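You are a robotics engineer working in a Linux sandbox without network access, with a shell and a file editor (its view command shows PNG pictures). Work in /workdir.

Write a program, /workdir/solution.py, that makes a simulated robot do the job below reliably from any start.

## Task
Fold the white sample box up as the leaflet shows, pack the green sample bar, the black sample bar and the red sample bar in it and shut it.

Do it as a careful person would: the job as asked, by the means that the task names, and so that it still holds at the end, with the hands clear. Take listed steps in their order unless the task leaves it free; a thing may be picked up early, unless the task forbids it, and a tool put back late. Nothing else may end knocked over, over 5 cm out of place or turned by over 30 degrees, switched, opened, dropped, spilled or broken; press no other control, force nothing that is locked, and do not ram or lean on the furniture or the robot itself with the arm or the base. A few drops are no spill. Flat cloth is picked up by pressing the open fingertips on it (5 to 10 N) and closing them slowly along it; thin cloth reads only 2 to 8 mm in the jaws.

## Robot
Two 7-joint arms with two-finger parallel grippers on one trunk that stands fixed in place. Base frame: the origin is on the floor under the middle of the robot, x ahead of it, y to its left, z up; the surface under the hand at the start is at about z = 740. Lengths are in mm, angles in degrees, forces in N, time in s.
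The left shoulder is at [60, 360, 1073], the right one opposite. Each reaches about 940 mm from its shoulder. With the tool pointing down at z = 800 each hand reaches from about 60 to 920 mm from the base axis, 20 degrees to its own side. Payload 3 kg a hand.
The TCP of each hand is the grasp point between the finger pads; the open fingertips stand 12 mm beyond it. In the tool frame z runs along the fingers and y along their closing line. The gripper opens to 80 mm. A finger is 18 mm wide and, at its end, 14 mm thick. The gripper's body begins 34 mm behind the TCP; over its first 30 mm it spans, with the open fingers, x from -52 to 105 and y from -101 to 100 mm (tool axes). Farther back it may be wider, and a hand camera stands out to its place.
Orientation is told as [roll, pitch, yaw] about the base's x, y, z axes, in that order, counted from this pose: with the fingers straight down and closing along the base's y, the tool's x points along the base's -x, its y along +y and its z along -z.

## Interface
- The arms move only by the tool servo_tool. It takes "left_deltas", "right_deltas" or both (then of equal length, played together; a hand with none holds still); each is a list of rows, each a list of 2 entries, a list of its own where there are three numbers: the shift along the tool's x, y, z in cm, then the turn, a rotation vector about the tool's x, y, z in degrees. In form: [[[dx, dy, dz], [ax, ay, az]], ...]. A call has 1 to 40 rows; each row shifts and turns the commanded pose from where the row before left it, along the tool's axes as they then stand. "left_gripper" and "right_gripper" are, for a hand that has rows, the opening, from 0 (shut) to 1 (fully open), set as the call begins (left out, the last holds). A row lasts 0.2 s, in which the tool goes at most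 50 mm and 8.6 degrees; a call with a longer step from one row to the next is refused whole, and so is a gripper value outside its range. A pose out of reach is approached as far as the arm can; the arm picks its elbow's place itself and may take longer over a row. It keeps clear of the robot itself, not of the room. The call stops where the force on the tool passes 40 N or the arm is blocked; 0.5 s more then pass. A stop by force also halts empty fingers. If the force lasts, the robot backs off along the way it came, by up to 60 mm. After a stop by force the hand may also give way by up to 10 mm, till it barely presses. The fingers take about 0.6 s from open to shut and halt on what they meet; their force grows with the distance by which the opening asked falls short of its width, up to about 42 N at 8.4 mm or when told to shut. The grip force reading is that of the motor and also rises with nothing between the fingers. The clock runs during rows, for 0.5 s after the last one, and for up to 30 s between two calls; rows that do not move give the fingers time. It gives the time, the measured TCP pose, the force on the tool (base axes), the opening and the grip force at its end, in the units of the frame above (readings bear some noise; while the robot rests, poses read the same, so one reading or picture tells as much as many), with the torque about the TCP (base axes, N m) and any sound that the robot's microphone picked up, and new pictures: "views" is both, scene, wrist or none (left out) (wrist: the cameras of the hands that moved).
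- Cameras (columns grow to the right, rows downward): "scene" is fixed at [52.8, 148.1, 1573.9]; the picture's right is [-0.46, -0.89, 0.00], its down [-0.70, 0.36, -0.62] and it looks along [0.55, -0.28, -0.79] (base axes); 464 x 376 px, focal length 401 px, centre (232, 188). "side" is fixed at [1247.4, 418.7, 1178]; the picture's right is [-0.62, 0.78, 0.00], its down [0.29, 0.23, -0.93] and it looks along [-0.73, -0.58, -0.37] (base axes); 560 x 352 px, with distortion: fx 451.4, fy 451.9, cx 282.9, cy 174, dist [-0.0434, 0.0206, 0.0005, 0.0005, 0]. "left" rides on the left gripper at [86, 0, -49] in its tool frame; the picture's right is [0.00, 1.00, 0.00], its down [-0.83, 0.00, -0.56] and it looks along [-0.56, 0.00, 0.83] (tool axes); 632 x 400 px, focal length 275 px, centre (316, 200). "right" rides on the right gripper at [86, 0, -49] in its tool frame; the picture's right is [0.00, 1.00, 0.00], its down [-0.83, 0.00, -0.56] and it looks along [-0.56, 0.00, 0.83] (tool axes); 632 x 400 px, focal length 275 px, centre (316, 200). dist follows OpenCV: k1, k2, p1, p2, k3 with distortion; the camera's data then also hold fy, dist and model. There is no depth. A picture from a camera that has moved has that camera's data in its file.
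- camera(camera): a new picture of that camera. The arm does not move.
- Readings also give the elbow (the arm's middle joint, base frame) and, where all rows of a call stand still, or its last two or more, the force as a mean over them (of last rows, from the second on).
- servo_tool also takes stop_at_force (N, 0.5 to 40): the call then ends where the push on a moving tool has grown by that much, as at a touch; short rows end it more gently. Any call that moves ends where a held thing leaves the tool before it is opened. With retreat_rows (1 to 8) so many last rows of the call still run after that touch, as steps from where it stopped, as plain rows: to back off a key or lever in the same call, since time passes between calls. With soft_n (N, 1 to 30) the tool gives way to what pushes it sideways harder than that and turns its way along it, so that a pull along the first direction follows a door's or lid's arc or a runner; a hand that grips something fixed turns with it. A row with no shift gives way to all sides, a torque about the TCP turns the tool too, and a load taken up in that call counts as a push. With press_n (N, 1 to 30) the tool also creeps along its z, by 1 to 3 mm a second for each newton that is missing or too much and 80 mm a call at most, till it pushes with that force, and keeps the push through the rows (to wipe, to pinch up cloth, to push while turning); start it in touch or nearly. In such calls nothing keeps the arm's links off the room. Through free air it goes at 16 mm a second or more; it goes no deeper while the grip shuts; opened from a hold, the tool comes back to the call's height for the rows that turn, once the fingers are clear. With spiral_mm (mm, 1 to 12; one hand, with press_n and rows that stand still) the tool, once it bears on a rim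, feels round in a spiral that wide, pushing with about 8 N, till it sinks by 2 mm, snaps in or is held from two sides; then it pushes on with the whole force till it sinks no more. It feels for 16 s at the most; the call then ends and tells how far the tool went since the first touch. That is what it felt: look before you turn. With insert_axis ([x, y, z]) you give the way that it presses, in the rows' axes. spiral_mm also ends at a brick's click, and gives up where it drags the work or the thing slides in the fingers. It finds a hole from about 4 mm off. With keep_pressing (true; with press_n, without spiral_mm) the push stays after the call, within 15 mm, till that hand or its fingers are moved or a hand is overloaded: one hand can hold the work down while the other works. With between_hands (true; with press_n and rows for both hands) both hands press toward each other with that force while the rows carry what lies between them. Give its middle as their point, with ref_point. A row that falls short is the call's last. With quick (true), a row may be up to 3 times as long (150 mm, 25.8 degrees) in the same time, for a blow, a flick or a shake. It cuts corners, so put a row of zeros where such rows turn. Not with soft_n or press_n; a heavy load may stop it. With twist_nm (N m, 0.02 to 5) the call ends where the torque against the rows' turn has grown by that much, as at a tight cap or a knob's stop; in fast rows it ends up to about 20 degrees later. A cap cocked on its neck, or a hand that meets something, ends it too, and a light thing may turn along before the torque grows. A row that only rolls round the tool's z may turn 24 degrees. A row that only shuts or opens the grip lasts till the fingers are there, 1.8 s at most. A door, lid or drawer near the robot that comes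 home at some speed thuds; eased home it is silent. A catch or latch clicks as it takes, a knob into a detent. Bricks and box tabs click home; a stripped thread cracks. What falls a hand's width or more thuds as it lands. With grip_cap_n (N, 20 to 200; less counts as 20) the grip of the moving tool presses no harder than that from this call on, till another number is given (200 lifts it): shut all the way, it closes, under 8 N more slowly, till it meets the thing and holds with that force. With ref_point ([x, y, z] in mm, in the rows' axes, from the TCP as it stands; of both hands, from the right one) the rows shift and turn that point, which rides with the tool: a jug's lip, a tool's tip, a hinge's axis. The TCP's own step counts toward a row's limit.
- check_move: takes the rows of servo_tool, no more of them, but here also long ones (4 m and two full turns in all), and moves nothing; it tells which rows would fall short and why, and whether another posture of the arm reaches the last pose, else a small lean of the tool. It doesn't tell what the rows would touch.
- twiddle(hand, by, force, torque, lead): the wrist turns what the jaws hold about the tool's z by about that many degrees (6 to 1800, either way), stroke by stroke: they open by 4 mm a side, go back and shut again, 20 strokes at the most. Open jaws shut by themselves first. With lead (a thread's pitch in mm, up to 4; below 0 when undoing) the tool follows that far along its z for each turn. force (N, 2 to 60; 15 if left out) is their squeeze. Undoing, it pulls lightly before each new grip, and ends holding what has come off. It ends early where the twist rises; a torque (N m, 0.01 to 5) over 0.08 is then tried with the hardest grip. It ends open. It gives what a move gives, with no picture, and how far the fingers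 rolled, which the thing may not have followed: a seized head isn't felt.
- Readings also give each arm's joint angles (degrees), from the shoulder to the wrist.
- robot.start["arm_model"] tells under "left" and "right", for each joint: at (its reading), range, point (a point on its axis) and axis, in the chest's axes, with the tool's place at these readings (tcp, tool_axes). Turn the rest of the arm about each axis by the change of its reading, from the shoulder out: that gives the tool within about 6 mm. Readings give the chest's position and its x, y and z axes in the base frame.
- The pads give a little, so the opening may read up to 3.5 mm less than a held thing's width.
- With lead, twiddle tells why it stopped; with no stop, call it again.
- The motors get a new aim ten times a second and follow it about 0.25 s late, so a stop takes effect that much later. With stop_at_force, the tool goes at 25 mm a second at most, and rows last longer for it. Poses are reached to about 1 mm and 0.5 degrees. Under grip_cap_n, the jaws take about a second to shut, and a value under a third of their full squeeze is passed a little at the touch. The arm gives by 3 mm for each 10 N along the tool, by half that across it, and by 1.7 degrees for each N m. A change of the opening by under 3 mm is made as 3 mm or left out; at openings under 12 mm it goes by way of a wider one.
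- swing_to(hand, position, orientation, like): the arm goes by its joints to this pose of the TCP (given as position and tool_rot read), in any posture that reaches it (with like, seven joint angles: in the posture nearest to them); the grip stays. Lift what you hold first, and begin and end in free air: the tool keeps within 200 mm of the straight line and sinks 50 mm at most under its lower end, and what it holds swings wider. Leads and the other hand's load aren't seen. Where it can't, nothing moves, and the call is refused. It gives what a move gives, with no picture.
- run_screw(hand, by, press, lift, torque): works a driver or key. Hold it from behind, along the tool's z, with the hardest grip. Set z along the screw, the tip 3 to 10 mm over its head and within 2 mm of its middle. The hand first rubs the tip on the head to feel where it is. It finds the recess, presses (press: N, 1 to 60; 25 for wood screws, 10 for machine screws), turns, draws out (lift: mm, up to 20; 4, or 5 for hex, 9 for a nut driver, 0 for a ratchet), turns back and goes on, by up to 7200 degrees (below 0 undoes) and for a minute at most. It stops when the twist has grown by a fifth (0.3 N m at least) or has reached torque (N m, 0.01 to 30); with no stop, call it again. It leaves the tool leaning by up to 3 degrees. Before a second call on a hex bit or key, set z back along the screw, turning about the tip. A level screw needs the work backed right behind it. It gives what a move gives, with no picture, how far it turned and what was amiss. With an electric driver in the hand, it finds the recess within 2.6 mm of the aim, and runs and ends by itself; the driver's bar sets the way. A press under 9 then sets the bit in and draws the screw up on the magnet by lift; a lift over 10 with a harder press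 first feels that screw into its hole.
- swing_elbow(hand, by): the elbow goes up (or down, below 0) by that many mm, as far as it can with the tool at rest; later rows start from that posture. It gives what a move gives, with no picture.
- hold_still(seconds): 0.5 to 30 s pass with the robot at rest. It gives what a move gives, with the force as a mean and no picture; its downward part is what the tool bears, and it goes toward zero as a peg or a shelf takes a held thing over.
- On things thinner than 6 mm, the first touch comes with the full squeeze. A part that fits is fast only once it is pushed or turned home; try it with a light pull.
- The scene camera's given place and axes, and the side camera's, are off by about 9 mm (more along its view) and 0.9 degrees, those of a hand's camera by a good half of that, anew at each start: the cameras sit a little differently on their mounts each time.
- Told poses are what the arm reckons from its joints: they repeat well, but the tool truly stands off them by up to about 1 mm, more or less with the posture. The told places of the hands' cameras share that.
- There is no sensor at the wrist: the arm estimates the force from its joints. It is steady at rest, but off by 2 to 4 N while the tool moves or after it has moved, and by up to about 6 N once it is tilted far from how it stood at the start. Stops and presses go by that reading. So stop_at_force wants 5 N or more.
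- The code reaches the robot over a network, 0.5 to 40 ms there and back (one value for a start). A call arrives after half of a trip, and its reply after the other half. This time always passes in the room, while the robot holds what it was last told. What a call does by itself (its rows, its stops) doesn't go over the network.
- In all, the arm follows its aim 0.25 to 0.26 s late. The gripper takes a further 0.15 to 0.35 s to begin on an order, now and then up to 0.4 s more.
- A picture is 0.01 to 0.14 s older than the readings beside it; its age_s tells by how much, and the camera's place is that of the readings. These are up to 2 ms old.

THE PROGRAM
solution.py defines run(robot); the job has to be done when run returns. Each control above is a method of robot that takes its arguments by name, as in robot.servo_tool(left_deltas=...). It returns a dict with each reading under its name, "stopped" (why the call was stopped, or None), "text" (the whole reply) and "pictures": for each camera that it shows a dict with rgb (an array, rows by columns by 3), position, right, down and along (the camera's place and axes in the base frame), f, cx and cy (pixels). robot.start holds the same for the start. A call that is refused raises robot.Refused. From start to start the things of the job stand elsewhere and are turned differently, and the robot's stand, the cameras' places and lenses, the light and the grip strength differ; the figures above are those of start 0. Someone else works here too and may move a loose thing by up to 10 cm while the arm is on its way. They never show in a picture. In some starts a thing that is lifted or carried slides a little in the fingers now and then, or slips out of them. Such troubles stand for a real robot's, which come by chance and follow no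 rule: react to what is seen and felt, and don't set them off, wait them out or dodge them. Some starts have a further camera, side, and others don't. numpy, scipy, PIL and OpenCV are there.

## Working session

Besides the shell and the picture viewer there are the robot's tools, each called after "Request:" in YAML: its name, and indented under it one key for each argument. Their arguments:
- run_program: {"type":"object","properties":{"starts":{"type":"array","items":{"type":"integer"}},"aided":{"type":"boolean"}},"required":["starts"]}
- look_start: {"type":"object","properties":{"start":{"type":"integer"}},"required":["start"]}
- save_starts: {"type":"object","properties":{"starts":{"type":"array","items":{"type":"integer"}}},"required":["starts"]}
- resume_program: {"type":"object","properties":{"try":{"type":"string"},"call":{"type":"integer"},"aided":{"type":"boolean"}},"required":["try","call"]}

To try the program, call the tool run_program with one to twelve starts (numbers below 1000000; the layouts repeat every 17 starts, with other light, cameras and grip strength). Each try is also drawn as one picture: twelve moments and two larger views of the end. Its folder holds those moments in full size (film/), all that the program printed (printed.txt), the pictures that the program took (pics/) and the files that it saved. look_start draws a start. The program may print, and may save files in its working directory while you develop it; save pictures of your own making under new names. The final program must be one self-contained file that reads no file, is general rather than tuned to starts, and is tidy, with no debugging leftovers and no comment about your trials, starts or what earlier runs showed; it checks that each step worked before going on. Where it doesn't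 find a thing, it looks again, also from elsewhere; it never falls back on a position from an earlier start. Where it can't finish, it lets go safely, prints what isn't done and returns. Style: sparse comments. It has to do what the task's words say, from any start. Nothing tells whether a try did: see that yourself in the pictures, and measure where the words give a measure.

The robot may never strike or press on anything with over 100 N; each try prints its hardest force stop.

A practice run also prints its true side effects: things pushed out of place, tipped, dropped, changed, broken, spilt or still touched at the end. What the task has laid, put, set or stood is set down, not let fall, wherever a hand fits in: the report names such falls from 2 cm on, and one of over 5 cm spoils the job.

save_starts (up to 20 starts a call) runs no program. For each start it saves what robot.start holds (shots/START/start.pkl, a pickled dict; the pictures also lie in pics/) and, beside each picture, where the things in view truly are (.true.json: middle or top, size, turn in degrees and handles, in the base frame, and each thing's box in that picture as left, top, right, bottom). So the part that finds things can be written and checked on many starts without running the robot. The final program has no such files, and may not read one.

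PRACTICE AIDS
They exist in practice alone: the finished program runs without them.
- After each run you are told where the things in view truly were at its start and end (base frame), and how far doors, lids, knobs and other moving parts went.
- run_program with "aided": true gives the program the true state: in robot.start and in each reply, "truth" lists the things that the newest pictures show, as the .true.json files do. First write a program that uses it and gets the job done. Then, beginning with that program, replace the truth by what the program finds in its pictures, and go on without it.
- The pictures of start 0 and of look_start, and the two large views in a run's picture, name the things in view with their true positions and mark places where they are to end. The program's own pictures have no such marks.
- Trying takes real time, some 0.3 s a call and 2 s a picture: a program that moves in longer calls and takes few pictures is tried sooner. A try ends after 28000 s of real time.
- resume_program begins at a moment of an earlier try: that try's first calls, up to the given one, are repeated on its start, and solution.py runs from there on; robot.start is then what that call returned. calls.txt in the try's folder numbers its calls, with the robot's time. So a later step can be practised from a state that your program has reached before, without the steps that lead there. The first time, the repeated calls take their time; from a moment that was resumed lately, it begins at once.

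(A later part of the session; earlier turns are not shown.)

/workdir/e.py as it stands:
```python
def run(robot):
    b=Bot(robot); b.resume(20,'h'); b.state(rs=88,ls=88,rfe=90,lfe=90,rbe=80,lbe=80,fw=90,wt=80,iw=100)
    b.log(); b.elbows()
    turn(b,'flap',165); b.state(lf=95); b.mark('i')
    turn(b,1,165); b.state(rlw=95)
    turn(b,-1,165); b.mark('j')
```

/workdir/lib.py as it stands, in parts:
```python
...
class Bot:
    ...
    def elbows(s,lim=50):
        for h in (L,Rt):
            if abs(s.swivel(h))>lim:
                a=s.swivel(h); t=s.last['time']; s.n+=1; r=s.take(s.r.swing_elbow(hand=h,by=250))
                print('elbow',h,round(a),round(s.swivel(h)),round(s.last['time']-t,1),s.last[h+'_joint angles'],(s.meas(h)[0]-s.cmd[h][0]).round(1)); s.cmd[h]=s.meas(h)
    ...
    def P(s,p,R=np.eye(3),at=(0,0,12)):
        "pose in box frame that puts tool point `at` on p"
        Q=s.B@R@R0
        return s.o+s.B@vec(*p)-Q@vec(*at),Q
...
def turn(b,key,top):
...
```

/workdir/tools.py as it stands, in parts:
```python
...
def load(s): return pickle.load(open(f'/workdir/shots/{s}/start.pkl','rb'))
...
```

Request:
resume_program:
  try: "020_start0"
  call: 164
  aided: true

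```text
start 0: the program ran to its end; ended at 389 s after 53 calls; force stops 0; side effects: none; picture: runs/021_start0/film.png
truly, at the start (base frame, mm): white sample box middle [585.0, -111.0, 741.0], turned 81.0 degrees; green sample bar middle [807.0, 24.0, 749.0], turned -118.0 degrees; white sample box inside top [584.0, -111.0, 743.0], turned 81.0 degrees; black sample bar middle [825.0, -121.0, 749.0], turned -166.0 degrees; red sample bar middle [829.0, -229.0, 749.0], turned -4.0 degrees; sample box leaflet middle [538.0, -405.0, 873.0], turned -177.0 degrees; white sample box left back ear middle [470.0, -212.0, 741.0], turned to 0.0 degrees (shut 90.0, open 0.0); white sample box left side middle [567.0, -228.0, 741.0], turned to 0.0 degrees (shut 90.0, open 0.0); white sample box left lid wing middle [377.0, -187.0, 741.0], turned to 0.0 degrees (shut 90.0, open 0.0); white sample box right side middle [604.0, 6.0, 741.0], turned to 0.0 degrees (shut 90.0, open 0.0); white sample box right back ear middle [507.0, 21.0, 741.0], turned to 0.0 degrees (shut 90.0, open 0.0); white sample box right front ear middle [703.0, -10.0, 741.0], turned to -0.0 degrees (shut 90.0, open 0.0); white sample box left front ear middle [666.0, -243.0, 741.0], turned to -0.0 degrees (shut 90.0, open 0.0); white sample box back wall middle [488.0, -95.0, 741.0], turned to -0.0 degrees (shut 90.0, open 0.0); white sample box lid middle [396.0, -81.0, 741.0], turned to 0.0 degrees (shut 90.0, open 0.0); white sample box right lid wing middle [411.0, 26.0, 741.0], turned to 0.0 degrees (shut 90.0, open 0.0)
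truly, at the end (base frame, mm): white sample box middle [582.0, -33.0, 742.0], turned 89.0 degrees; green sample bar middle [807.0, 24.0, 749.0], turned -118.0 degrees; white sample box inside top [581.0, -33.0, 743.0], turned 89.0 degrees; black sample bar middle [825.0, -121.0, 749.0], turned -166.0 degrees; red sample bar middle [829.0, -229.0, 749.0], turned -4.0 degrees; white sample box left back ear middle [502.0, -105.0, 763.0], turned to 77.5 degrees (shut 90.0, open 0.0); white sample box right back ear middle [506.0, 42.0, 763.0], turned to 78.2 degrees (shut 90.0, open 0.0); white sample box left lid wing middle [386.0, -119.0, 758.0], turned to 96.8 degrees (shut 90.0, open 0.0); white sample box right lid wing middle [391.0, 80.0, 743.0], turned to 6.2 degrees (shut 90.0, open 0.0); white sample box left side middle [580.0, -130.0, 763.0], turned to 88.9 degrees (shut 90.0, open 0.0); white sample box right side middle [585.0, 63.0, 763.0], turned to 88.9 degrees (shut 90.0, open 0.0); white sample box back wall middle [484.0, -31.0, 742.0], turned to -0.0 degrees (shut 90.0, open 0.0); white sample box lid middle [391.0, -29.0, 741.0], turned to 0.0 degrees (shut 90.0, open 0.0); sample box leaflet middle [538.0, -405.0, 873.0], turned -177.0 degrees; white sample box lid flap middle [322.0, -27.0, 759.0], turned to 97.6 degrees (shut 90.0, open 0.0); white sample box right front ear middle [658.0, 34.0, 764.0], turned to 89.5 degrees (shut 90.0, open 0.0)
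truly, parts that move: white sample box left back ear turns from 90 (shut) to 0 (open) degrees: 0 at the start, 0 to 77.6 on the way, 77.5 at the end; white sample box left side turns from 90 (shut) to 0 (open) degrees: 0 at the start, 0 to 88.9 on the way, 88.9 at the end; white sample box left lid wing turns from 90 (shut) to 0 (open) degrees: 0 at the start, 0 to 165.1 on the way, 96.8 at the end; white sample box right side turns from 90 (shut) to 0 (open) degrees: 0 at the start, 0 to 88.9 on the way, 88.9 at the end; white sample box right back ear turns from 90 (shut) to 0 (open) degrees: 0 at the start, 0 to 78.3 on the way, 78.2 at the end; white sample box right front ear turns from 90 (shut) to 0 (open) degrees: -0 at the start, -0 to 89.5 on the way, 89.5 at the end; white sample box left front ear turns from 90 (shut) to 0 (open) degrees: -0 at the start, -0 to -0 on the way, -0 at the end; white sample box back wall turns from 90 (shut) to 0 (open) degrees: -0 at the start, -0 to -0 on the way, -0 at the end
164  L[-119.5  150.4  128.9] F[-1  1  0] g29 e6 R[-120.1 -148.8  130.4] F[-1 -1  0] g0 e81
elbow right 81 63 1.0 [105.0, 10.9, -77.2, 148.5, 20.5, 30.8, -79.6] [-2.   0.8  0.2]
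hold (np.float64(14.633333333333335), np.float64(21.7))
175 push 14.2 12.4 L[-310.4   14.9    0.3] F[-13   1   4] g0 e35 R[-170.8  -41.6    6.1] F[-6 -3 21] g0 e126
176 up L[-281.1   14.4   27.8] F[-5  2  5] g0 e35 R[-166.9  -42.2    6.1] F[ 4 -3 19] g0 e126
      [583.0, -32.0, 742.0] 89.0 0 iw=95 lbe=78 ls=89 lf=73 rbe=78 rs=89 wt=84
178 over L[-242.    15.1    7.6] F[-3  1  2] g0 e-43 R[-167.   -42.     6.1] F[ 4 -2 19] g0 e126
      [583.0, -32.0, 742.0] 89.0 0 iw=95 lbe=78 ls=89 lf=166 rbe=78 rs=89 wt=84
elbow right 50 50 0.8 [102.9, 8.8, -75.8, 149.0, 17.6, 29.7, -78.4] [0.2 0.  0.3]
      [582.0, -33.0, 742.0] 89.0 0 lbe=78 ls=89 lf=98 rbe=78 rfe=90 rs=89
MARK i call 184
hold (np.float64(13.633333333333333), np.float64(21.3))
191 push 9.6 14.9 L[-206.9  143.4   -1.2] F[-2 16  3] g0 e-52 R[-167.7  -42.6    5.9] F[-8 -4 21] g0 e120
192 up L[-206.6  108.9   25.8] F[-1  1 -1] g0 e-52 R[-166.   -44.7    5.9] F[-4 -7 21] g0 e121
      [582.0, -32.0, 742.0] 90.0 0 iw=95 lbe=78 ls=89 lf=98 rbe=78 rlw=6 rs=89 wt=84
194 over L[-207.3   69.9    5.9] F[0 1 0] g0 e27 R[-166.   -44.6    5.9] F[-4 -7 20] g0 e121
      [582.0, -32.0, 742.0] 90.0 0 iw=95 lbe=78 ls=89 lf=98 rbe=78 rlw=6 rs=89 wt=84
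elbow right 51 52 0.9 [102.1, 9.1, -75.2, 148.8, 17.6, 30.3, -76.9] [-0.3  0.9 -0.4]
      [582.0, -32.0, 742.0] 90.0 0 lbe=78 ls=89 lf=98 rbe=78 rfe=90 rlw=6 rs=89
hold (np.float64(12.366666666666667), np.float64(21.3))
209 push 13.4 12.6 L[-168.9   42.9    6. ] F[-8  8 22] g0 e49 R[-205.  -138.9    0.2] F[ -2 -14   4] g0 e96
210 up L[-166.6   44.8    6.1] F[-3 10 21] g0 e49 R[-204.3 -110.1   27.4] F[-1 -6  2] g0 e89
      [584.0, -32.0, 742.0] 89.0 0 iw=95 lbe=78 llw=77 ls=89 lf=98 rbe=78 rfe=90 rlw=6 rs=89
212 over L[-166.7   44.3    6.1] F[-3  9 20] g0 e49 R[-205.1  -71.6    8.5] F[-2 -4  2] g0 e-13
      [583.0, -33.0, 742.0] 88.0 0 iw=95 lbe=78 llw=165 ls=89 lf=98 rbe=78 rfe=90 rlw=6 rs=89
      [582.0, -33.0, 742.0] 89.0 0 lbe=78 llw=97 ls=89 lf=98 rbe=78 rfe=90 rlw=6 rs=89
MARK j call 217
```

```bash
cd /workdir
cat > arm.py <<'E'
import numpy as np
from scipy.spatial.transform import Rotation as Rot
from scipy.optimize import least_squares
from tools import load
M=load(0)['arm_model']
def fk(h,q):
    m=M[h]; J=m['joints'] if 'joints' in m else m; R=np.eye(3); t=np.zeros(3); P=[]
    for j,a in zip(J,q):
        p=np.array(j['point'],float); P.append(R@p+t)
        Q=Rot.from_rotvec(np.array(j['axis'])/np.linalg.norm(j['axis'])*(a-j['at']),degrees=True).as_matrix()
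        t=t+R@(p-Q@p); R=R@Q
    return R@np.array(m['tcp'])+t+[0,0,1073],R@np.array(m['tool_axes']).T,np.array(P)+[0,0,1073]
def ik(h,p,R,q0=None):
    J=M[h]['joints']; lo,hi=np.array([j['range'] for j in J]).T
    q0=np.array([j['at'] for j in J]) if q0 is None else q0
    def f(q):
        a,B,_=fk(h,q); return np.r_[a-p,Rot.from_matrix(B.T@R).as_rotvec()*200,q[2]*.002]
    s=least_squares(f,np.clip(q0,lo+1.1,hi-1.1),bounds=(lo+1,hi-1)); return s.x,np.linalg.norm(s.fun[:6])
E
python3 -c "
from tools import load
M=load(0)['arm_model']
for h in M: print(h,M[h])"
```

```text
left {'at': [16.95, 9.96, 3.12, 108.1, -0.6, 61.96, 20.43], 'range': [[-164.0, 164.0], [-99.0, 99.0], [-164.0, 164.0], [6.0, 174.0], [-164.0, 164.0], [-33.0, 179.0], [-209.0, 119.0]], 'point': [[60.0, 360.0, 0.0], [60.0, 360.0, 0.0], [112.3, 344.1, 311.2], [188.6, 316.1, 297.0], [543.1, 185.8, 189.2], [543.1, 185.8, 189.2], [625.6, 155.3, 82.2]], 'axis': [[0.0, 0.0, -1.0], [0.2915, 0.9566, 0.0], [-0.1655, 0.0504, -0.9849], [0.3424, 0.9395, -0.0094], [-0.8277, 0.3064, 0.4702], [0.347, 0.9379, -0.0002], [0.0002, 0.0002, 1.0]], 'slides': [False, False, False, False, False, False, False], 'tcp': [625.6, 155.2, -17.8], 'tool_axes': [[-1.0, -0.0021, 0.0002], [-0.0021, 1.0, -0.0002], [-0.0002, -0.0002, -1.0]]}
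right {'at': [2.84, -22.18, 4.82, 144.48, 2.11, 57.71, 6.09], 'range': [[-164.0, 164.0], [-99.0, 99.0], [-164.0, 164.0], [6.0, 174.0], [-164.0, 164.0], [-33.0, 179.0], [-209.0, 119.0]], 'point': [[60.0, -360.0, 0.0], [60.0, -360.0, 0.0], [-59.2, -365.9, 292.6], [16.5, -355.2, 323.6], [382.6, -312.6, 187.8], [382.6, -312.6, 187.8], [470.0, -303.2, 80.8]], 'axis': [[0.0, 0.0, 1.0], [-0.0495, 0.9988, 0.0], [-0.3771, -0.0187, 0.926], [-0.1271, 0.9914, -0.0317], [0.8399, 0.0905, -0.5351], [-0.1075, 0.9942, -0.0006], [-0.0009, -0.0007, -1.0]], 'slides': [False, False, False, False, False, False, False], 'tcp': [469.9, -303.3, -19.2], 'tool_axes': [[-1.0, -0.0015, 0.0009], [-0.0015, 1.0, -0.0007], [-0.0009, -0.0007, -1.0]]}
```

```bash
cd /workdir; ls; wc -l lib.py e.py geo.py dry.py arm.py tools.py
```

```text
arm.py
dry.py
e.py
geo.py
last.sh
lib.py
pics
runs
s1.py
shots
solution.py
start0
tools.py
v
  223 lib.py
    6 e.py
   66 geo.py
   33 dry.py
   18 arm.py
   33 tools.py
  379 total
```

```bash
cd /workdir; cat lib.py; echo ------; cat e.py
```

```text
import numpy as np, cv2, pickle
from scipy.spatial.transform import Rotation as Rot
np.set_printoptions(precision=1,suppress=True,linewidth=200)
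R0=np.diag([-1.,1,-1])
L,Rt='left','right'
def rx(a): return Rot.from_euler('x',a,degrees=True).as_matrix()
def ry(a): return Rot.from_euler('y',a,degrees=True).as_matrix()
def rz(a): return Rot.from_euler('z',a,degrees=True).as_matrix()
def rpy(r): return Rot.from_euler('xyz',r,degrees=True).as_matrix()@R0
def torpy(R): return Rot.from_matrix(R@R0).as_euler('xyz',degrees=True)
def vec(*a): return np.array(a,float)
class Bot:
    def __init__(s,robot):
        s.r=robot; s.last=robot.start; s.truth={}; s.n=0
        s.take(robot.start)
        s.cmd={h:s.meas(h) for h in (L,Rt)}
    def mark(s,name):
        pickle.dump((s.cmd,s.o,s.B,s.truth,s.n),open(name+'.pkl','wb')); print('MARK',name,'call',s.n)
    def resume(s,run,name):
        import glob
        s.cmd,s.o,s.B,s.truth,s.n=pickle.load(open(glob.glob(f'/workdir/runs/{run:03d}_*/{name}.pkl')[0],'rb'))
    def take(s,r):
        if 'left_position' in r: s.last=r
        for t in r.get('truth',[]) or []: s.truth[t['name'].replace('white sample box ','')]=t
        s.fresh=[t['name'].replace('white sample box ','') for t in r.get('truth',[]) or []]
        return r
    def meas(s,h): return np.array(s.last[h+'_position']),rpy(s.last[h+'_tool_rot'])
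    def force(s,h): return np.array(s.last[h+'_ft_force'])
    def call(s,paths,grip=None,**k):
        a=dict(k)
        for h,path in paths.items():
            p,R=s.cmd[h]; rows=[]
            for q,Q in path:
                rows.append([list(map(float,R.T@(q-p)/10)),list(map(float,Rot.from_matrix(R.T@Q).as_rotvec(degrees=True)))]); p,R=q,Q
            a[h+'_deltas']=rows; s.cmd[h]=(p,R)
        for h,g in (grip or {}).items(): a[h+'_gripper']=g/80
        s.n+=1
        r=s.take(s.r.servo_tool(**a))
        if r['stopped']:
            for h in (L,Rt): s.cmd[h]=s.meas(h)
        elif 'out of reach' in r['text']:
            for h in paths: s.cmd[h]=s.meas(h)
        for l in r['text'].split('\n'):
            if ('allow' not in l and ':' not in l[:26]) or any(w in l for w in ('reach','sound','stopped','hear','click')): print('   !',s.n,l[:160])
        return r
    def dense(s,h,way,v=40,w=7.5):
        p,R=s.cmd[h]; out=[]
        for q,Q in way:
            rv=Rot.from_matrix(R.T@Q).as_rotvec()
            n=int(max(np.ceil(np.linalg.norm(q-p)/v),np.ceil(np.degrees(np.linalg.norm(rv))/w),1))
            out+=[(p+(q-p)*i/n,R@Rot.from_rotvec(rv*i/n).as_matrix()) for i in range(1,n+1)]; p,R=q,Q
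        return out
    def go(s,h,way,v=40,g=None,still=0,**k):
        if isinstance(way,tuple): way=[way]
        path=s.dense(h,way,v); path+=[path[-1]]*still
        for i in range(0,len(path),40):
            r=s.call({h:path[i:i+40]},grip=None if g is None else {h:g},**k)
            if r['stopped'] or 'out of reach' in r['text']: break
        return r
    def both(s,ways,v=40,g=None,still=0,**k):
        paths={h:s.dense(h,[w] if isinstance(w,tuple) else w,v) for h,w in ways.items()}
        n=max(map(len,paths.values()))+still
        paths={h:p+[p[-1]]*(n-len(p)) for h,p in paths.items()}
        for i in range(0,n,40):
            r=s.call({h:p[i:i+40] for h,p in paths.items()},grip=g,**k)
            if r['stopped'] or 'out of reach' in r['text']: break
        return r
    def state(s,**k): pass
    def swivel(s,h):
        p,R=s.meas(h); d=(p-R[:,2]*210)[:2]-vec(60,360 if h==L else -360); e=vec(*s.last[h+'_elbow'][:2])-vec(60,360 if h==L else -360)
        return (d[0]*e[1]-d[1]*e[0])/np.linalg.norm(d)
    def elbows(s,lim=50):
        for h in (L,Rt):
            if abs(s.swivel(h))>lim:
                a=s.swivel(h); t=s.last['time']; s.n+=1; r=s.take(s.r.swing_elbow(hand=h,by=250))
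                print('elbow',h,round(a),round(s.swivel(h)),round(s.last['time']-t,1),s.last[h+'_joint angles'],(s.meas(h)[0]-s.cmd[h][0]).round(1)); s.cmd[h]=s.meas(h)
    def lean_in(s,h,d,force,first,limit=22):
        "advance along d until the push reaches force"
        f0=s.force(h); p,R=s.cmd[h]; t=first
        while True:
            r=s.go(h,(p+d*t,R),v=5,still=2); f=(f0-s.force(h))@d
            if r['stopped']: raise SystemExit
            if f>force-2.5 or t>limit: return t,f
            t+=2.5 if f<4 else np.clip((force-f)/3,1,4)
    def wait(s,t): s.n+=1; s.take(s.r.hold_still(seconds=t))
    def check(s,h,way,v=40):
        p,R=s.meas(h); rows=[]
        for q,Q in way:
            rows.append([list(map(float,R.T@(q-p)/10)),list(map(float,Rot.from_matrix(R.T@Q).as_rotvec(degrees=True)))]); p,R=q,Q
        return s.r.check_move(**{h+'_deltas':rows})
    def frame(s):
        t=s.truth['white sample box']; s.o=vec(*t['centre'][:2],740); yaw=t['yaw']-90
        for k in ('lid','back wall'):
            if k in s.fresh and abs(s.truth['back wall']['now'])<3:
                d=s.o-vec(*s.truth[k]['centre']); yaw=(yaw+np.degrees(np.arctan2(d[1],d[0])))/2; break
        s.B=rz(yaw)
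    def P(s,p,R=np.eye(3),at=(0,0,12)):
        "pose in box frame that puts tool point `at` on p"
        Q=s.B@R@R0
        return s.o+s.B@vec(*p)-Q@vec(*at),Q
    def tip(s,h,at=(0,0,12)):
        p,R=s.meas(h); return s.B.T@(p+R@vec(*at)-s.o)
    def ang(s,cam='scene'):
        s.take(s.r.camera(camera=cam)); s.n+=1
        t=s.truth['white sample box']
        sh=lambda k:''.join(w[0] for w in k.split()) if k!='lid' else 'lid'
        print('     ',t['centre'],t['yaw'],t['tilt'],' '.join(f"{sh(k)}={s.truth[k]['now']:.0f}" for k in sorted(s.fresh) if abs(s.truth[k].get('now',0))>.7))
    def log(s,tag=''):
        print(s.n,tag,*[f"{h[0].upper()}{s.tip(h)} F{(s.B.T@s.force(h)).round().astype(int)} g{s.last[h+'_grip_width']:.0f} e{s.swivel(h):.0f}" for h in (L,Rt)])
def look(cam,d,up):
    d=np.array(d,float);d/=np.linalg.norm(d)
    dn=np.array(up,float); dn-=d*(dn@d); dn/=np.linalg.norm(dn)
    r=np.cross(dn,d)
    C=np.array([[0,1,0],[-.829,0,-.559],[-.559,0,.829]]).T
    R=np.stack([r,dn,d],1)@C.T
    R=Rot.from_matrix(R).as_matrix()
    return np.array(cam)-R@[86,0,-49],R

H={1:L,-1:Rt}
def cs(a): return np.cos(np.radians(a)),np.sin(np.radians(a))
def along(h,lean=0): return rx(-h*lean)@rz(-90*h)
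def park(b,h,R=None,u=0): return b.P((u,h*150,130),along(h) if R is None else R)
def up(b,h,z=100):
    p,R=b.cmd[H[h]]; return vec(p[0],p[1],740+z+12),R
def hold(b,h,u,v,lean=12,depth=9):
    R=along(h,lean); z=3+9*cs(lean)[1]
    b.go(H[h],[b.P((u,v,100),R),b.P((u,v,z+10),R)],g=0)
    b.go(H[h],b.P((u,v,z-depth),R),v=6)
def drag(b,goal,yaw):
    spots={1:(40,55),-1:(-170,-55)}
    b.both({H[h]:[b.P((*spots[h],100),along(h,10)),b.P((*spots[h],12),along(h,10))] for h in H},g={L:0,Rt:0})
    b.both({H[h]:b.P((*spots[h],-1),along(h,10)) for h in H},v=5); b.log('pressed')
    o0=b.o.copy(); y0=np.degrees(np.arctan2(b.B[1,0],b.B[0,0])); o1=vec(*goal,740)
    n=int(max(np.linalg.norm(o1-o0)/12,abs(yaw-y0)/3))+1
    paths={L:[],Rt:[]}
    for t in np.linspace(0,1,n+1)[1:]:
        b.o=o0+(o1-o0)*t; b.B=rz(y0+(yaw-y0)*t)
        for h in H: paths[H[h]].append(b.P((*spots[h],-1),along(h,10)))
    b.call(paths); b.log('dragged')
    b.both({H[h]:[up(b,h),park(b,h)] for h in H})
def side(b,s):
    at=(0,-14*s,12); W=H[s]
    def C(th,r): c,n=cs(th); return b.P((35,s*(96+r*c),1.5+r*n-2*max(0,c)),np.eye(3),at)
    b.go(W,b.P((35,s*160,100)),g=0)
    hold(b,-s,-35,-s*35); b.log('hold')
    b.go(W,[b.P((35,s*147,10),at=at),C(0,50)])
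    b.go(W,C(0,33.5),v=5,still=1); b.log('push')
    b.go(W,[C(t,33) for t in np.linspace(0,136,28)[1:]],still=12); b.log('bent'); b.wait(3)
    b.go(W,[C(t,33) for t in np.linspace(136,70,8)]+[C(50,55),b.P((35,s*150,100))])
def ear_pose(b,s,f,a,z=27,w=86,d=None):
    d=d or (41 if f>0 else 37)
    Wf=rx(-s*(90-w)); yaw=-s*f*a+(0 if f>0 else -180*s)
    c,n=cs(a); p=vec(f*74,s*96.5,1.5)+Wf@vec(f*c*d,-s*n*d,z)
    return b.P(p,Wf@rz(yaw))
def ear(b,s,f,top):
    W=H[s]; C=lambda *a,**k:ear_pose(b,s,f,*a,**k)
    b.go(W,[C(0,55,77)],g=26)
    r=b.go(W,C(0,w=77),stop_at_force=12)
    if r['stopped']: raise SystemExit
    b.go(W,C(0),g=6,still=4)
    for a0,a1 in ((5,top),):
        r=b.go(W,[C(a) for a in np.arange(a0,a1+1,5)],stop_at_force=15); b.log('ear')
        if r['stopped']: break
    b.wait(5)
    b.go(W,[C(a) for a in np.arange(a1-7,80,-7)]+[C(85,90)],g=14)
    b.state(**{'rl'[s<0]+'fb'[f<0]+'e':90})
def press(b,h,u,v,R,depth=9):
    z=3-min((R@R0@vec(x,y,0))[2] for x in (-7,7) for y in (-13,13))
    b.go(H[h],[b.P((u,v,100),R),b.P((u,v,z+5),R)],g=0,v=22)
    print('hold',b.lean_in(H[h],vec(0,0,-1),depth*2,10))
def FW(b,u,z,lam=0,g=0,pt='A',v=15):
    return b.P((u,v,z),ry(lam)@along(1),(0,{'A':-g/2-14,'B':-g/2,'C':g/2}[pt],12))
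def ears(b):
    for s,f in ((1,-1),(-1,-1),(1,1),(-1,1)):
        u=150 if f<0 else -200
        RH=rz(s*20)@along(-s,12) if f<0 else along(-s,8)
        b.both({H[s]:ear_pose(b,s,f,0,110),H[-s]:b.P((u,-s*60,110),RH)})
        press(b,-s,u,-s*20,RH,depth=6)
        ear(b,s,f,145)
        b.both({H[h]:[up(b,h),park(b,h)] for h in H}); b.ang('side'); b.frame()
def front(b):
    F=lambda *a,**k:FW(b,*a,**k); RH=rz(-42)@ry(-12)@along(-1,17)
    b.both({L:F(185,90),Rt:b.P((-42,-30,110),RH)},g={L:0,Rt:0})
    press(b,-1,-42,-13,RH,11); b.log('hold')
    b.go(L,[F(176,10),F(175,-.5)])
    b.go(L,F(158.5,-.5),v=5,still=1); b.log('push')
    arc=lambda t,r=82:(76.5+r*cs(t)[0],1.5+r*cs(t)[1]-2*cs(t)[0])
    for t0,t1 in ((2,20),(23,44),(47,71)):
        b.go(L,[F(*arc(t,82-max(0,t-25)*.2)) for t in np.arange(t0,t1+1,3 if t0>2 else 2)]); b.log('lift'); b.ang('side')
    g=38
    b.go(L,F(86,70,5,g),g=g,still=3); b.log(); b.ang('side')
    for w in ((65,70,15),(50,66,22),(38,59,25),(31,54,25)):
        r=b.go(L,F(*w,g),stop_at_force=25); b.log(str(w)); b.ang('side')
        if r['stopped']: raise SystemExit
    b.mark('d')
def turn_path(b,hinge,head,spin,ln,top,r0=None):
    "head: yaw of the outward direction; the hand starts with its closing line across the crease"
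    out=rz(head)@vec(1,0,0); Z=vec(0,0,1); hinge=vec(*hinge,1.5); r=ln-10
    y0=head-90+(0 if spin<0 else 180); y0=(y0+180)%360-180
    Y=lambda t:Rot.from_rotvec(np.cross(Z,out)*t,degrees=True).as_matrix()
    def edge(th,r=r,z=0):
        c,n=cs(th); return b.P(hinge+out*(r*c+14)+Z*(r*n-2*c+z),rz(y0))
    def spun(t): return b.P(hinge+out*(2+14*cs(t)[0]+8*cs(t)[1])+Z*(r-4),Y(t/9)@rz(y0+spin*t))
    def over(th):
        c,n=cs(th); return b.P(hinge+(r-2)*(out*c+Z*n)+9*(out*n-Z*c),Y(10)@rz(y0+spin*90),(0,0,3))
    return edge,[edge(t,np.interp(t,(25,60),(r0 or r,r))) for t in range(5,86,5)]+[spun(t) for t in range(0,91,15)]+[over(t) for t in range(95,top+1,5)],over
FL={'flap':((-262,15),180,1,36),1:((-205,92),90,-1,35.5),-1:((-205,-92),-90,1,35.5)}
def turn(b,key,top):
    w=1 if key=='flap' else key; W=H[w]; h=-w
    u,v,yaw,roll,lean=(-170,-42,47,13,21) if key=='flap' else (-167,-43,38,-12,19)
    RH=rz(-h*yaw)@ry(-roll)@along(h,lean); ln=FL[key][3]
    edge,path,over=turn_path(b,*FL[key],top)
    b.both({W:edge(0,ln+10,90),H[h]:b.P((u,-h*(v-20),100),RH)},g={L:0,Rt:0})
    press(b,h,u,-h*v,RH,11)
    b.go(W,[edge(0,ln+7,8),edge(0,ln+7,4),edge(0,ln+6)],v=22)
    t,f=b.lean_in(W,-b.B@rz(FL[key][1])@vec(1,0,0),14,7); b.log(f'push {t:.1f} {f:.1f}')
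    edge,path,over=turn_path(b,*FL[key],top,ln+6-t)
    r=b.go(W,path[:17]); b.log('up'); b.ang('side')
    if r['stopped']: raise SystemExit
    r=b.go(W,path[17:],still=5); b.log('over'); b.ang('side'); b.wait(4)
    p,R=over(90)
    b.go(W,[over(t) for t in range(top-15,89,-15)]+[(p+vec(0,0,80),R)])
    b.both({H[k]:[up(b,k),park(b,k,u=-120)] for k in H}); b.elbows(); b.ang('side'); b.frame()
------
def run(robot):
    b=Bot(robot); b.resume(20,'h'); b.state(rs=88,ls=88,rfe=90,lfe=90,rbe=80,lbe=80,fw=90,wt=80,iw=100)
    b.log(); b.elbows()
    turn(b,'flap',165); b.state(lf=95); b.mark('i')
    turn(b,1,165); b.state(rlw=95)
    turn(b,-1,165); b.mark('j')
```

```bash
cd /workdir; cat geo.py; echo -----; cat dry.py; echo -----; cat arm.py; echo ----; cat tools.py; cat last.sh; ls runs runs/021_start0 runs/021_start0/film
```

```text
import numpy as np
from scipy.spatial.transform import Rotation as Rot
def boxes(g):
    h=g/2
    B={'body':[-22,22,-102,102,-112,-34],'block':[-52,-22,-17,17,-90,-46],'cam':[75,113,-15,15,-85,-45],'strut':[22,80,-6,6,-100,-65],
       'l7':[-45,45,-45,45,-250,-112],'nub':[-45,30,-92,-40,-160,-118]}
    for s in (1,-1):
        y=sorted((s*h,s*(h+14))); B['tip%d'%s]=[-9,9,*y,-6,12]
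        y=sorted((s*(h+4),s*(h+20))); B['mid%d'%s]=[-10,10,*y,-14,-6]
        y=sorted((s*(h+8),s*(h+26))); B['shank%d'%s]=[-10.5,10.5,*y,-34,-14]
    return B
def pts(bx,st=7):
    ax=[np.linspace(bx[2*i],bx[2*i+1],max(2,int((bx[2*i+1]-bx[2*i])/st)+1)) for i in range(3)]
    G=np.stack(np.meshgrid(*ax,indexing='ij'),-1); m=np.zeros(G.shape[:3],bool)
    m[0]=m[-1]=True; m[:,0]=m[:,-1]=True; m[:,:,0]=m[:,:,-1]=True
    return G[m]
def sdf(P,bx):
    bx=np.array(bx,float); c=(bx[::2]+bx[1::2])/2; e=(bx[1::2]-bx[::2])/2
    q=np.abs(P-c)-e
_c={}
def cloud(g):
    g=round(g)
    if g not in _c: _c[g]={k:pts(v) for k,v in boxes(g).items()}
    return _c[g]
def handhand(a,ga,b,gb):
    best=(999,'')
    if np.linalg.norm(a[0]-b[0])>450: return best
    Bb=boxes(gb)
    for k,P in cloud(ga).items():
        Q=((P@a[1].T+a[0])-b[0])@b[1]
        for j,bx in Bb.items():
            d=sdf(Q,bx).min()
            if d<best[0]: best=(round(d),k+'-'+j)
    return best
def R_(ax,a): return Rot.from_euler(ax,a,degrees=True).as_matrix()
def panels(A):
    "name -> (origin, rotation, local box); local x away from hinge, z = inside face normal"
    out={}; I=np.eye(3); g=lambda k:A.get(k,0)
    def child(o,R,at,heading,ang): return o+R@np.array(at,float),R@R_('z',heading)@R_('y',-ang)
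    o=np.array([0,0,1.5]); out['base']=(o,I,[-76.5,76.5,-96.5,96.5,-1.5,1.5])
    for s,n in ((1,'r'),(-1,'l')):
        so,sR=child(o,I,(0,96.5*s,0),90*s,g(n+'s')); out[n+'s']=(so,sR,[0,43.5,-74,74,-1.5,1.5])
        for f,m,ln in ((1,'fe',55),(-1,'be',50)):
            eo,eR=child(so,sR,(22.5,-s*f*74,0),-s*f*90,g(n+m)); out[n+m]=(eo,eR,[0,ln,-19.5,19.5,-1.5,1.5])
    fo,fR=child(o,I,(76.5,0,0),0,g('fw')); out['fw']=(fo,fR,[0,43.5,-96.5,96.5,-1.5,1.5])
    to,tR=child(fo,fR,(43.5,0,0),0,g('wt')); out['wt']=(to,tR,[0,6.5,-94,94,-1.5,1.5])
    io,iR=child(to,tR,(6.5,0,0),0,g('iw')); out['iw']=(io,iR,[0,44,-93,93,-1.5,1.5])
    bo,bR=child(o,I,(-76.5,0,0),180,g('bw')); out['bw']=(bo,bR,[0,43.5,-96.5,96.5,-1.5,1.5])
    lo,lR=child(bo,bR,(43.5,0,0),0,g('lid')); out['lid']=(lo,lR,[0,142,-92,92,-1.5,1.5])
    out['lf']=(*child(lo,lR,(142,0,0),0,g('lf')),[0,36,-85,85,-1.5,1.5])
    for s,n in ((1,'r'),(-1,'l')): out[n+'lw']=(*child(lo,lR,(70,-92*s,0),-90*s,g(n+'lw')),[0,35.5,-55,55,-1.5,1.5])
    return out
def handcard(p,R,g,A,foot=-275,skip=('tip','mid','shank')):
    best=(999,''); env=(999,'')
    Pn=panels(A)
    for k,P in cloud(g).items():
        Q=P@R.T+p
        d=((Q[:,1]-foot+Q[:,2]*.466)*.906)[Q[:,2]<275]
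        if len(d) and d.min()<env[0]: env=(round(d.min()),k+'-leaflet')
        if k.startswith(skip): continue
        if Q[:,2].min()<env[0]: env=(round(Q[:,2].min()),k+'-table')
        for j,(o,Rp,bx) in Pn.items():
            d=sdf((Q-o)@Rp,bx).min()
            if d<best[0]: best=(round(d),k+'-'+j)
    return best,env
-----
"kinematic dry run of solution.py: prints clearances per call"
import sys,runpy,numpy as np,geo,pickle
from tools import load,truth
m=runpy.run_path('solution.py'); Bot=m['Bot']; G=m['run'].__globals__
class Fake:
    def __init__(s): s.start=load(0); s.start['truth']=list(truth(0).values())
g={'left':0,'right':0}; A={}
def call(s,paths,grip=None,**k):
    s.n+=1; g.update(grip or {}); n=len(next(iter(paths.values())))
    hh=(999,''); card={h:(999,'') for h in paths}; env=dict(card)
    for i in range(n):
        prev=dict(s.cmd)
        for h in paths: s.cmd[h]=paths[h][i]
        if all(prev[h] is s.cmd[h] for h in paths): continue
        hh=min(hh,geo.handhand(s.cmd['left'],g['left'],s.cmd['right'],g['right']))
        for h in paths:
            p,R=s.cmd[h]; c,e=geo.handcard(s.B.T@(p-s.o),s.B.T@R,g[h],A); card[h]=min(card[h],c); env[h]=min(env[h],e)
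    for h in g: s.last[h+'_position']=s.cmd[h][0]; s.last[h+'_tool_rot']=m['torpy'](s.cmd[h][1])
    bad=[x for x in [hh,*card.values(),*env.values()] if x[0]<int(sys.argv[1] if len(sys.argv)>1 else 15)]
    if bad: print(s.n,[ (h[0],s.tip(h).round().tolist()) for h in paths],bad)
    return {'stopped':None,'text':''}
Bot.call=call
Bot.ang=Bot.wait=lambda s,*a:setattr(s,'n',s.n+1)
Bot.elbows=lambda s:None
def li(s,h,d,f,first,limit=0):
    p,R=s.cmd[h]; s.go(h,(p+d*5,R)); return 12,0
Bot.lean_in=li
Bot.log=lambda s,t='':None
Bot.mark=lambda s,t:print('--',t)
Bot.state=lambda s,**k:A.update(k)
f0=Bot.frame
Bot.frame=lambda s:None if hasattr(s,'o') else f0(s)
m['run'](Fake())
-----
import numpy as np
from scipy.spatial.transform import Rotation as Rot
from scipy.optimize import least_squares
from tools import load
M=load(0)['arm_model']
def fk(h,q):
    m=M[h]; J=m['joints'] if 'joints' in m else m; R=np.eye(3); t=np.zeros(3); P=[]
    for j,a in zip(J,q):
        p=np.array(j['point'],float); P.append(R@p+t)
        Q=Rot.from_rotvec(np.array(j['axis'])/np.linalg.norm(j['axis'])*(a-j['at']),degrees=True).as_matrix()
        t=t+R@(p-Q@p); R=R@Q
    return R@np.array(m['tcp'])+t+[0,0,1073],R@np.array(m['tool_axes']).T,np.array(P)+[0,0,1073]
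def ik(h,p,R,q0=None):
    J=M[h]['joints']; lo,hi=np.array([j['range'] for j in J]).T
    q0=np.array([j['at'] for j in J]) if q0 is None else q0
    def f(q):
        a,B,_=fk(h,q); return np.r_[a-p,Rot.from_matrix(B.T@R).as_rotvec()*200,q[2]*.002]
    s=least_squares(f,np.clip(q0,lo+1.1,hi-1.1),bounds=(lo+1,hi-1)); return s.x,np.linalg.norm(s.fun[:6])
----
import pickle, numpy as np, cv2, json
from PIL import Image
def load(s): return pickle.load(open(f'/workdir/shots/{s}/start.pkl','rb'))
def truth(s):
    out={}
    import glob
    for f in sorted(glob.glob(f'/workdir/shots/{s}/pics/*.true.json')):
        for t in json.load(open(f))['things']: out[t['name']]=t
    return out
def sheet(ims,cols,path,scale=1):
    h=max(i.shape[0] for i in ims); w=max(i.shape[1] for i in ims)
    rows=(len(ims)+cols-1)//cols
    S=np.zeros((rows*h,cols*w,3),np.uint8)
    for k,i in enumerate(ims):
        S[k//cols*h:k//cols*h+i.shape[0],k%cols*w:k%cols*w+i.shape[1]]=i
    if scale!=1: S=cv2.resize(S,None,fx=scale,fy=scale,interpolation=cv2.INTER_CUBIC if scale>1 else cv2.INTER_AREA)
    Image.fromarray(S).save(path)
def pic(path):
    c=json.load(open(path[:-4]+'.json')); c={k:(np.array(v) if isinstance(v,list) else v) for k,v in c.items()}
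    c['rgb']=np.array(Image.open(path).convert('RGB')); return c
def proj(c,P):
    d=np.asarray(P,float)-c['position']; z=d@c['along']; x=d@c['right']/z; y=d@c['down']/z
    if 'dist' in c:
        k1,k2,p1,p2,k3=c['dist']; r=x*x+y*y; g=1+k1*r+k2*r*r+k3*r**3
        x,y=x*g+2*p1*x*y+p2*(r+2*x*x),y*g+p1*(r+2*y*y)+2*p2*x*y
    return np.stack([c['cx']+c['f']*x,c['cy']+c.get('fy',c['f'])*y],-1),z
def ortho(c,o,yaw,ur,vr,res,z):
    # image: up = +u, left = +v
    u=np.arange(ur[1],ur[0],-res); v=np.arange(vr[1],vr[0],-res)
    U,V=np.meshgrid(u,v,indexing='ij'); a=np.radians(yaw)
    P=np.stack([o[0]+U*np.cos(a)-V*np.sin(a),o[1]+U*np.sin(a)+V*np.cos(a),U*0+z],-1)
    q,d=proj(c,P); q=(q-.5).astype(np.float32); q[d<0]=-10
    return cv2.remap(c['rgb'],q[...,0],q[...,1],cv2.INTER_CUBIC)
cat $(ls -d /workdir/runs/* | tail -1)/printed.txt
runs:
002_start0
003_start0
004_start0
005_start0
006_start0
007_start0
008_start0
009_start0
010_start0
011_start0
012_start0
013_start0
014_start0
015_start0
016_start0
017_start0
018_start0
019_start0
020_start0
021_start0

runs/021_start0:
calls.txt
film
film.png
i.pkl
j.pkl
pics
printed.txt
solution.py

runs/021_start0/film:
00_271s.png
01_286s.png
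02_286s.png
03_307s.png
04_325s.png
05_325s.png
06_343s.png
07_343s.png
08_362s.png
09_384s.png
10_384s.png
11_389s.png
```

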